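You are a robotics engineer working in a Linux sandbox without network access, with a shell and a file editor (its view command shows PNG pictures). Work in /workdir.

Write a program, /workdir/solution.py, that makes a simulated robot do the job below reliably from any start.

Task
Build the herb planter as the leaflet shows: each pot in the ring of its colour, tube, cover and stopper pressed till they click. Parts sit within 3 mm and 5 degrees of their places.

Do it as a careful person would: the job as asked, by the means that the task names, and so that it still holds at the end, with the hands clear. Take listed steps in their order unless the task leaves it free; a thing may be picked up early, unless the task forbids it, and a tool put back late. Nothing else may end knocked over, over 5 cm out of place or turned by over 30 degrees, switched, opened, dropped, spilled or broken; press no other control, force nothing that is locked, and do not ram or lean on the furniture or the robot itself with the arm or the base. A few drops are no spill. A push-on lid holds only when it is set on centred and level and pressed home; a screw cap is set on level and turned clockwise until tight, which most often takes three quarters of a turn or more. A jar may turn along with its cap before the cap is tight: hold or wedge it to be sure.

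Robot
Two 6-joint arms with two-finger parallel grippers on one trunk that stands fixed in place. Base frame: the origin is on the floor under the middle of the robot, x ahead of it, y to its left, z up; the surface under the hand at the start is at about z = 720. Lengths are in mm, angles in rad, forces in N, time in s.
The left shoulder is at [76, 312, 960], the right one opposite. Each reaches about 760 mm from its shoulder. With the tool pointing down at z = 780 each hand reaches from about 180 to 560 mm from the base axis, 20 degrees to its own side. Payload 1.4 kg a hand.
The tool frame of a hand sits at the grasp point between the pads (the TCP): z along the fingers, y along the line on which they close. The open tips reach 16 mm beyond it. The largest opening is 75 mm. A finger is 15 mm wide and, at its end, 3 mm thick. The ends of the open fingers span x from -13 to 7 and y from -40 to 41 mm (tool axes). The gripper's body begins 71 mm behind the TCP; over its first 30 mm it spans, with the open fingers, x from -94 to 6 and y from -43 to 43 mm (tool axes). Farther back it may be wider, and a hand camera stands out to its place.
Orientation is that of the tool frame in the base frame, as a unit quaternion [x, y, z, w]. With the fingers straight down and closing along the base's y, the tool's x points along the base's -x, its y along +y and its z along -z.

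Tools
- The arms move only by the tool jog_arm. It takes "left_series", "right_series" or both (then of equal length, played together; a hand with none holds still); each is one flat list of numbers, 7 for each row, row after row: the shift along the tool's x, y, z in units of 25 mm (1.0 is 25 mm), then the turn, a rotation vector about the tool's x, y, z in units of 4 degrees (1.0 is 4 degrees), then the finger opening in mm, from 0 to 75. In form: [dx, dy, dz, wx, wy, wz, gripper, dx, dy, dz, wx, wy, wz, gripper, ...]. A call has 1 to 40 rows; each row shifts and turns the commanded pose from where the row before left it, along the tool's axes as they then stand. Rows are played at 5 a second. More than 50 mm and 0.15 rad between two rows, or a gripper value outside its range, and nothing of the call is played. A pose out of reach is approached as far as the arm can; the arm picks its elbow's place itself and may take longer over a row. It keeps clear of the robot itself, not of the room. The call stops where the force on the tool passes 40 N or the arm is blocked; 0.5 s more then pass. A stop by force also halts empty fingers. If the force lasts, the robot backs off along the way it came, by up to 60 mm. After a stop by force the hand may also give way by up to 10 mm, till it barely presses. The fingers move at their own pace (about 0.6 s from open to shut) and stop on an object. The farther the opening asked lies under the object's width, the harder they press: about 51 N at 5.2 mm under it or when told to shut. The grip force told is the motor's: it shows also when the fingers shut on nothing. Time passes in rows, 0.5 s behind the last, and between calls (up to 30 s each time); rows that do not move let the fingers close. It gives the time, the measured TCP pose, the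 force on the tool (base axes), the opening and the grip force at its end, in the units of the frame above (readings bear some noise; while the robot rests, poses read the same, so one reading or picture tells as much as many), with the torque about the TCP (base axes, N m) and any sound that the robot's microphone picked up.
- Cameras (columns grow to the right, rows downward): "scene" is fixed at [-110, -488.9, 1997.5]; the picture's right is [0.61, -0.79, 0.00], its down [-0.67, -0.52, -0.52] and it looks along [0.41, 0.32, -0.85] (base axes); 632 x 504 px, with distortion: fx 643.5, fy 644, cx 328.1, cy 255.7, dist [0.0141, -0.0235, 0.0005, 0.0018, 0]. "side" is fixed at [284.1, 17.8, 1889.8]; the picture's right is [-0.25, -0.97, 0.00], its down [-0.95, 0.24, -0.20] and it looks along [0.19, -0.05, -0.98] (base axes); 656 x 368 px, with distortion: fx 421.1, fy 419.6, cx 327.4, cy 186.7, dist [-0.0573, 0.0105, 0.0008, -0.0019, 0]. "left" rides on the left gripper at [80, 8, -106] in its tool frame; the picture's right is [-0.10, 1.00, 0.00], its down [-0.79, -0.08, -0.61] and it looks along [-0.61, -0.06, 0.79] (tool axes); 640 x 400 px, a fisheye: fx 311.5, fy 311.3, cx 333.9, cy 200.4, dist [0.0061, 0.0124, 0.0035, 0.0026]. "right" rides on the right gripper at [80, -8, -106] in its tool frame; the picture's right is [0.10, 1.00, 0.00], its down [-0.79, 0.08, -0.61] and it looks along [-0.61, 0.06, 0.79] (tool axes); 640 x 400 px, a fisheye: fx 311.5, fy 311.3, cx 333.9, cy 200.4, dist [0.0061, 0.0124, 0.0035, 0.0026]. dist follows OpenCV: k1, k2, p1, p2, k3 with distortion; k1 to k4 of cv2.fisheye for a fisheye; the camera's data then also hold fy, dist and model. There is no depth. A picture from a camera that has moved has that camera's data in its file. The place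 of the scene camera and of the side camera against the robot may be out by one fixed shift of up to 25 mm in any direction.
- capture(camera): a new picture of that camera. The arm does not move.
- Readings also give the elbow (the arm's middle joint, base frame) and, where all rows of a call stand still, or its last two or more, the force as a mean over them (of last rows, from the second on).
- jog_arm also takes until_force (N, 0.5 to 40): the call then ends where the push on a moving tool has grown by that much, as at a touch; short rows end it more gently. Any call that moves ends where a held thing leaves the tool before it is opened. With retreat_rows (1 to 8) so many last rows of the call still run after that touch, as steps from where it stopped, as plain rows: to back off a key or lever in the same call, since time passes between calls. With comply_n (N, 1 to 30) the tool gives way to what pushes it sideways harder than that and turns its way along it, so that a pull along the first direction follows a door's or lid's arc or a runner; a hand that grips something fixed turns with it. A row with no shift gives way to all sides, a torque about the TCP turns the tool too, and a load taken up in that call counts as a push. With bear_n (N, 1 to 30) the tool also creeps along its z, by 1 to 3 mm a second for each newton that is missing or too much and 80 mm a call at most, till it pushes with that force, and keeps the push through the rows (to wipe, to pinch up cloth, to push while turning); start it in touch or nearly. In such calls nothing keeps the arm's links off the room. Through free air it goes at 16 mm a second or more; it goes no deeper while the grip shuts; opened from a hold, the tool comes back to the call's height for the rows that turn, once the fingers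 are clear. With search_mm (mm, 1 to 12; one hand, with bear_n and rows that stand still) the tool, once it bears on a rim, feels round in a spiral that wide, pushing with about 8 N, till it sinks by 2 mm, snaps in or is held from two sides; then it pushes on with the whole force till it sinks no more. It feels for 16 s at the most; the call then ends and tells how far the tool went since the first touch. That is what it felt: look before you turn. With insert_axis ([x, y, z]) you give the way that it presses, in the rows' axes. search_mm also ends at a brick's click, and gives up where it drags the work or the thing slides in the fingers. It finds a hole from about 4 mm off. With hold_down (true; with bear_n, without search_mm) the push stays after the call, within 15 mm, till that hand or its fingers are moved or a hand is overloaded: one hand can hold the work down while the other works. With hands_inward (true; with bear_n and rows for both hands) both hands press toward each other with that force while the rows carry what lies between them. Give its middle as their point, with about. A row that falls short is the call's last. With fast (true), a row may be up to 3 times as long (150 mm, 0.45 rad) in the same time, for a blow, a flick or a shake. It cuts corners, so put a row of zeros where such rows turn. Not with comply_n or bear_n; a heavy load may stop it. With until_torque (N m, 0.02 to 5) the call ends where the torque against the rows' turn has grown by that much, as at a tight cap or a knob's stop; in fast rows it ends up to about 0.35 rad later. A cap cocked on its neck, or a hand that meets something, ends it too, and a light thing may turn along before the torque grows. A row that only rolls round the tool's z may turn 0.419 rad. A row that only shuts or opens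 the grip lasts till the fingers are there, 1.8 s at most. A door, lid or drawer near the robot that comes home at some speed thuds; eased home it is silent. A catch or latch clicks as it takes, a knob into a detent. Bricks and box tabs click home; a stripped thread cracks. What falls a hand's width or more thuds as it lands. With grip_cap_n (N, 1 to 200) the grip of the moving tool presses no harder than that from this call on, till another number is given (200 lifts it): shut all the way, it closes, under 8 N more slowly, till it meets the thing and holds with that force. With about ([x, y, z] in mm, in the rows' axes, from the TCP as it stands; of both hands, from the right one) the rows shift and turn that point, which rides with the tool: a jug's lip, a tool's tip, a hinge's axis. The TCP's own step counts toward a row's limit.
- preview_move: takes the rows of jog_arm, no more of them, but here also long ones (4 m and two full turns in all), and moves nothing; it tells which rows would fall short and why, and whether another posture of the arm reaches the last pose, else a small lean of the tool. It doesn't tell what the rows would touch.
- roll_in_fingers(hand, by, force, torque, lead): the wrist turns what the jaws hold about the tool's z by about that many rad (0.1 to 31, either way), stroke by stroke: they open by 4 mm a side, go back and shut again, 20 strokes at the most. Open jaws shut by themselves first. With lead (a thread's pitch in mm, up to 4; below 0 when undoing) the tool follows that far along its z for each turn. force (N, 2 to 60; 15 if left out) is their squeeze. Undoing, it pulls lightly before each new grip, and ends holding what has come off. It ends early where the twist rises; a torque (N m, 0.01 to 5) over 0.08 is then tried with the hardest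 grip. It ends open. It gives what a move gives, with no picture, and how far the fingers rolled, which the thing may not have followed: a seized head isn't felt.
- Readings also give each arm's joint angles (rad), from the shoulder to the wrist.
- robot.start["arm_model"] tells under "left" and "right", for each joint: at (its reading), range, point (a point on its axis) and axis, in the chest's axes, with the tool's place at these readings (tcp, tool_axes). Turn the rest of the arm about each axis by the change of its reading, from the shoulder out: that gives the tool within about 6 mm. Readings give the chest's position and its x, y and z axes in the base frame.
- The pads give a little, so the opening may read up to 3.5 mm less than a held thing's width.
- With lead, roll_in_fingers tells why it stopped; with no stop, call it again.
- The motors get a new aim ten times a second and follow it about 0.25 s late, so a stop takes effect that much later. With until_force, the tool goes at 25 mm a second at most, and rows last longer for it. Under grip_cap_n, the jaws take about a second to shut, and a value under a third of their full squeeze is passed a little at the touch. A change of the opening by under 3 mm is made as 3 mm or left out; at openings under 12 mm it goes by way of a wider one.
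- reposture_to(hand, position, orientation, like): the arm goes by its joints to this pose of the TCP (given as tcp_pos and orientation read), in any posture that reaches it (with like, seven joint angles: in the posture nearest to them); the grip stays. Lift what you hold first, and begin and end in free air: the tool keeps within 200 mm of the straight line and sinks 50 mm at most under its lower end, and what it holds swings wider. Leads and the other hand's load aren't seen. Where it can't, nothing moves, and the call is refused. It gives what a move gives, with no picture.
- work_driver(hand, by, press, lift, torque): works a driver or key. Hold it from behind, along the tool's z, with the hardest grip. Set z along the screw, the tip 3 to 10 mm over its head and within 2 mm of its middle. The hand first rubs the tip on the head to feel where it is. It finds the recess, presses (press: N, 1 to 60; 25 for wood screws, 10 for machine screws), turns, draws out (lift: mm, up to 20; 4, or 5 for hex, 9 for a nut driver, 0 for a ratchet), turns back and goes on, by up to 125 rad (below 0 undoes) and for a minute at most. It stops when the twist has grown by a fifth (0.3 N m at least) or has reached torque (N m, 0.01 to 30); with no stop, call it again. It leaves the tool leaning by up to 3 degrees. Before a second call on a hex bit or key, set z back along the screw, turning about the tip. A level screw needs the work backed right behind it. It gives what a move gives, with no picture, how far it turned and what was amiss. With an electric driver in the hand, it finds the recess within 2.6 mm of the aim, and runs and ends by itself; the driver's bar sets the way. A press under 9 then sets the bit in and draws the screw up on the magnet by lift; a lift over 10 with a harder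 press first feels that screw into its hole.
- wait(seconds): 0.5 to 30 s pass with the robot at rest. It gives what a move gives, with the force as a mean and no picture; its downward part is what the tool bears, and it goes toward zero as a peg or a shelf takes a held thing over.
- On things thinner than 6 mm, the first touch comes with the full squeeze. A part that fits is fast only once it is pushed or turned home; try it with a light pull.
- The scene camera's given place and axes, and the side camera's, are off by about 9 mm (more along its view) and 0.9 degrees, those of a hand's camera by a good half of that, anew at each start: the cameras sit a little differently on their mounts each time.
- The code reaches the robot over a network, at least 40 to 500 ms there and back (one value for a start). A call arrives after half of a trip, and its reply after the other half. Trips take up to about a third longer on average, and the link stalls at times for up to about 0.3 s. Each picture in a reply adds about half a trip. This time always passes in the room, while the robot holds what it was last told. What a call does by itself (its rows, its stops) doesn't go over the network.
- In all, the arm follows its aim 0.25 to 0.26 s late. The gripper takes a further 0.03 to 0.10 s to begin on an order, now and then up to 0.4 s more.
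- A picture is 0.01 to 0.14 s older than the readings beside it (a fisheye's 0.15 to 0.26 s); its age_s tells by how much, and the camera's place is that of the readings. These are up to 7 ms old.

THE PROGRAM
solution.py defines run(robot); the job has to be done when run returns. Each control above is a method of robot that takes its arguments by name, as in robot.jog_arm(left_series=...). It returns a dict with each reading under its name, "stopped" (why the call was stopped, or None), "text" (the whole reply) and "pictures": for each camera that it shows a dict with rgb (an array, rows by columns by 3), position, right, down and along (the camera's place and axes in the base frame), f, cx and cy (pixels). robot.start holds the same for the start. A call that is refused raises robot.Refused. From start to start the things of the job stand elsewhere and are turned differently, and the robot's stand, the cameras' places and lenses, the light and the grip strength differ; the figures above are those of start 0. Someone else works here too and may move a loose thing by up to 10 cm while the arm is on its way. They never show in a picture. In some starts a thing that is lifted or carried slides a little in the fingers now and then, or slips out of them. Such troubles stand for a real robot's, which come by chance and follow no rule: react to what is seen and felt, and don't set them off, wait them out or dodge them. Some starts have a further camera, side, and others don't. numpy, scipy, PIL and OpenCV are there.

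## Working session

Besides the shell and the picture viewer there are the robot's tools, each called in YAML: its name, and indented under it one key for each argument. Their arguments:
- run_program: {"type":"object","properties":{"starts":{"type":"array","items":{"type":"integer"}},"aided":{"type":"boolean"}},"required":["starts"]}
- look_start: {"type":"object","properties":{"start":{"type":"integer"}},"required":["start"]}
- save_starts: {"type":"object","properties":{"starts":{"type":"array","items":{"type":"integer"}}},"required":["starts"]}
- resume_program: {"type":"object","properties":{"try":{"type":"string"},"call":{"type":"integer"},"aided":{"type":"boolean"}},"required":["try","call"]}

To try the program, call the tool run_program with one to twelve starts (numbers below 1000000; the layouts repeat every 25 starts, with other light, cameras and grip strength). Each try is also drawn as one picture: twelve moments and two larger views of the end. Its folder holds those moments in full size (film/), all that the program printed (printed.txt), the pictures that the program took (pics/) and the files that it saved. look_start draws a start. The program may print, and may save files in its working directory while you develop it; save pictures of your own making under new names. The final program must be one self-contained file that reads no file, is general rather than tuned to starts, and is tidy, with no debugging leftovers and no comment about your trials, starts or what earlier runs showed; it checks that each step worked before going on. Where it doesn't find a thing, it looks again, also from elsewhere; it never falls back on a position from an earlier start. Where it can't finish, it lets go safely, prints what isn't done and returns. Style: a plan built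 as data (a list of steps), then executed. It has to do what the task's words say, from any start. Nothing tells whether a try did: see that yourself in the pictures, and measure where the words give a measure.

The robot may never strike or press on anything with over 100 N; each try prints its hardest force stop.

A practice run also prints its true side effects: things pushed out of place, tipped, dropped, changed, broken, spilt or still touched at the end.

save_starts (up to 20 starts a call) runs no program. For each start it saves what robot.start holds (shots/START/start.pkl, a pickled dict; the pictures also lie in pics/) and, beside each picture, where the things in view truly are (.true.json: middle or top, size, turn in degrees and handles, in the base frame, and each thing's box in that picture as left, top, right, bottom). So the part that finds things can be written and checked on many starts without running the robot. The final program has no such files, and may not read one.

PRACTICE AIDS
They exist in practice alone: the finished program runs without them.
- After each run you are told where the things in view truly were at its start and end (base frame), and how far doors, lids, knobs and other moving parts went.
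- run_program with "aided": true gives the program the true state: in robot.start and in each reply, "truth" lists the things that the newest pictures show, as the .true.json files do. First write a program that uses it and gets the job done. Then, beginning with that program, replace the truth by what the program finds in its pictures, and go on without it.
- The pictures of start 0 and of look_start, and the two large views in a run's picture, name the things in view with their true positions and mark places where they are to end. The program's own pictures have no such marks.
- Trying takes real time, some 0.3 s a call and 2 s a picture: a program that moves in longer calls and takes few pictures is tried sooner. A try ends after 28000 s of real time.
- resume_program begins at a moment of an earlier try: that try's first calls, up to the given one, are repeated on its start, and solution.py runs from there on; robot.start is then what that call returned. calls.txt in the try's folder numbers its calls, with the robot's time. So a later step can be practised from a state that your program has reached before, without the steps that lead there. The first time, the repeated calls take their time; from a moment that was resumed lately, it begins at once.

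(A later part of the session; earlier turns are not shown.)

View /workdir/v/a.jpg

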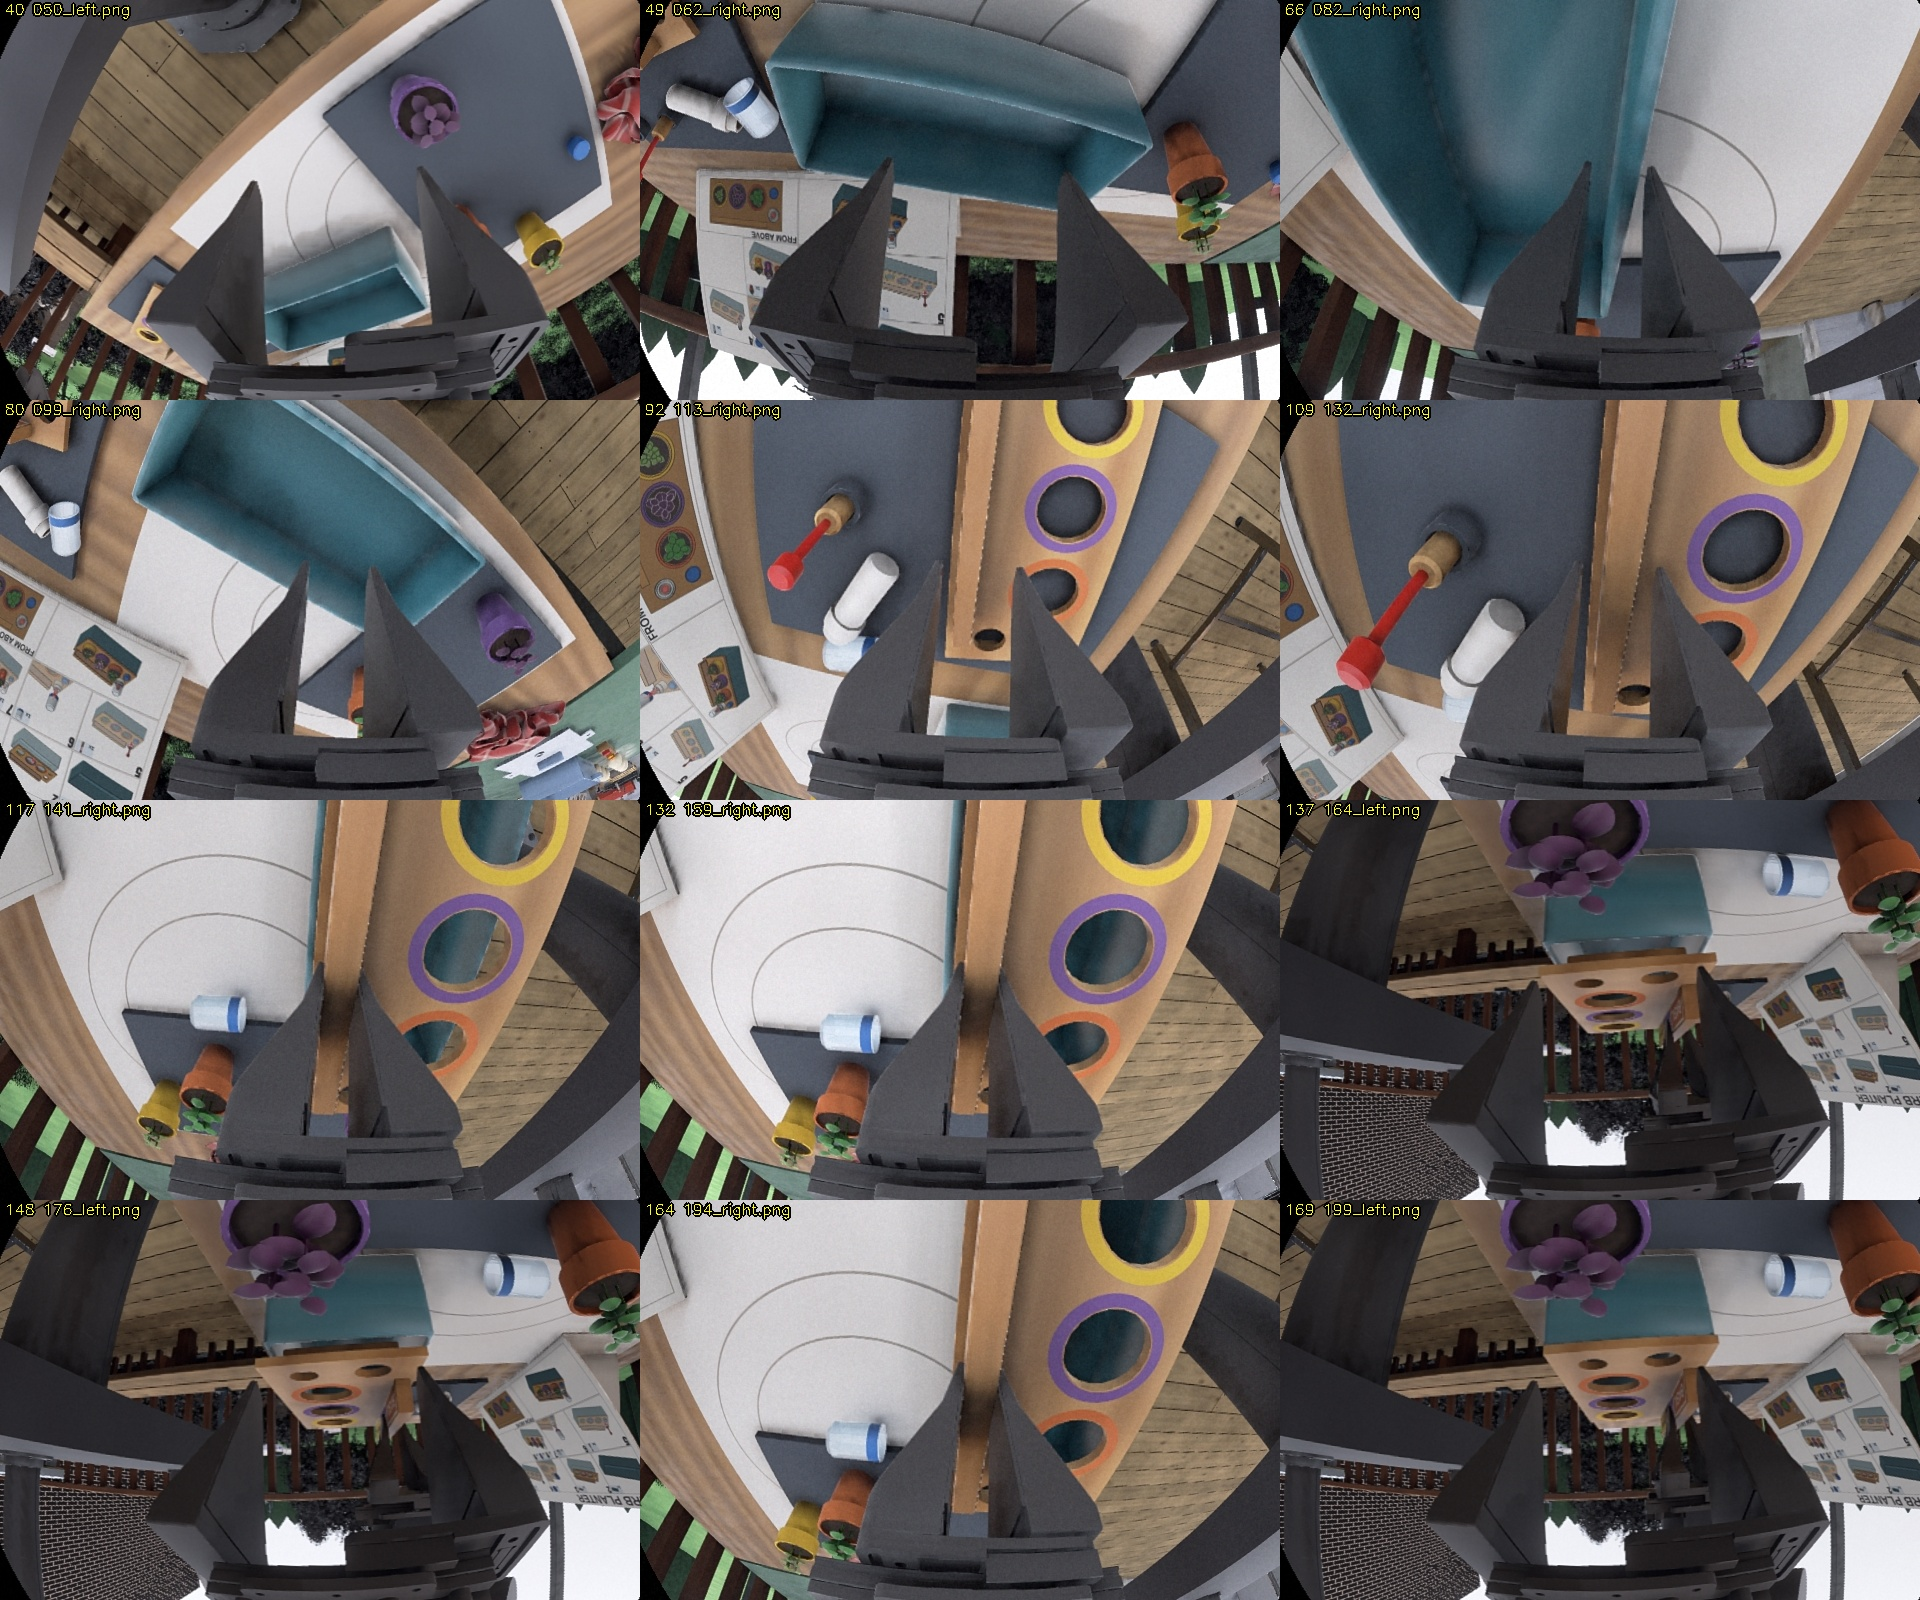

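resume_program:
  try: "063_start148"
  call: 411

```text
start 148: the program ran to its end; ended at 743 s after 0 calls; force stops 0; side effects: pl tube is still touched; picture: runs/066_start148/film.png
truly, at the start (base frame, mm): teal planter middle [540.0, -2.0, 755.0], turned -97.0 degrees; planter deck middle [381.0, -222.0, 751.0], turned -179.0 degrees; basil pot middle [367.0, 344.0, 778.0], turned 102.0 degrees; purple basil pot middle [561.0, 382.0, 777.0], turned -64.0 degrees; oregano pot middle [661.0, 322.0, 747.0], turned 89.0 degrees; level float middle [521.0, -311.0, 779.0], turned -91.0 degrees; gauge tube middle [457.0, -362.0, 745.0], turned 85.0 degrees; gauge cover middle [566.0, -250.0, 747.0], turned -5.0 degrees; filler stopper middle [494.0, 222.0, 741.0], turned -152.0 degrees; herb pot board middle [450.0, 283.0, 725.0], turned -88.0 degrees; planter parts board middle [441.0, -299.0, 734.0], turned -91.0 degrees; red towel middle [499.0, 552.0, 742.0], its own corners [[456.0, 447.0, 746.0], [587.0, 487.0, 723.0], [509.0, 514.0, 780.0], [400.0, 660.0, 723.0]], 19% lying open
truly, at the end (base frame, mm): teal planter middle [393.0, -7.0, 755.0], turned -92.0 degrees; planter deck middle [393.0, -7.0, 803.0], turned -92.0 degrees; basil pot middle [367.0, 344.0, 778.0], turned 102.0 degrees; purple basil pot middle [561.0, 382.0, 777.0], turned -64.0 degrees; oregano pot middle [661.0, 322.0, 747.0], turned 89.0 degrees; level float middle [521.0, -311.0, 779.0], turned -91.0 degrees; gauge tube middle [417.0, 92.0, 840.0], turned -152.0 degrees; gauge cover middle [565.0, -253.0, 746.0], turned -102.0 degrees; filler stopper middle [369.0, 94.0, 800.0], turned 133.0 degrees; herb pot board middle [450.0, 283.0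, 725.0], turned -88.0 degrees; planter parts board middle [441.0, -299.0, 734.0], turned -91.0 degrees; planter leaflet middle [803.0, -129.0, 853.0], turned -92.0 degrees
['right hand out of reach, approached as far as the arm can: row 2 (row 2: the arm would meet the other arm; short by 9.0 mm and 0.0 rad)']
```

```bash
cd /workdir && cp final_063.py solution.py && cmp solution.py runs/063_start159/solution.py && python lint.py; echo restored; wc -l solution.py
```

```text
restored
2409 solution.py
```

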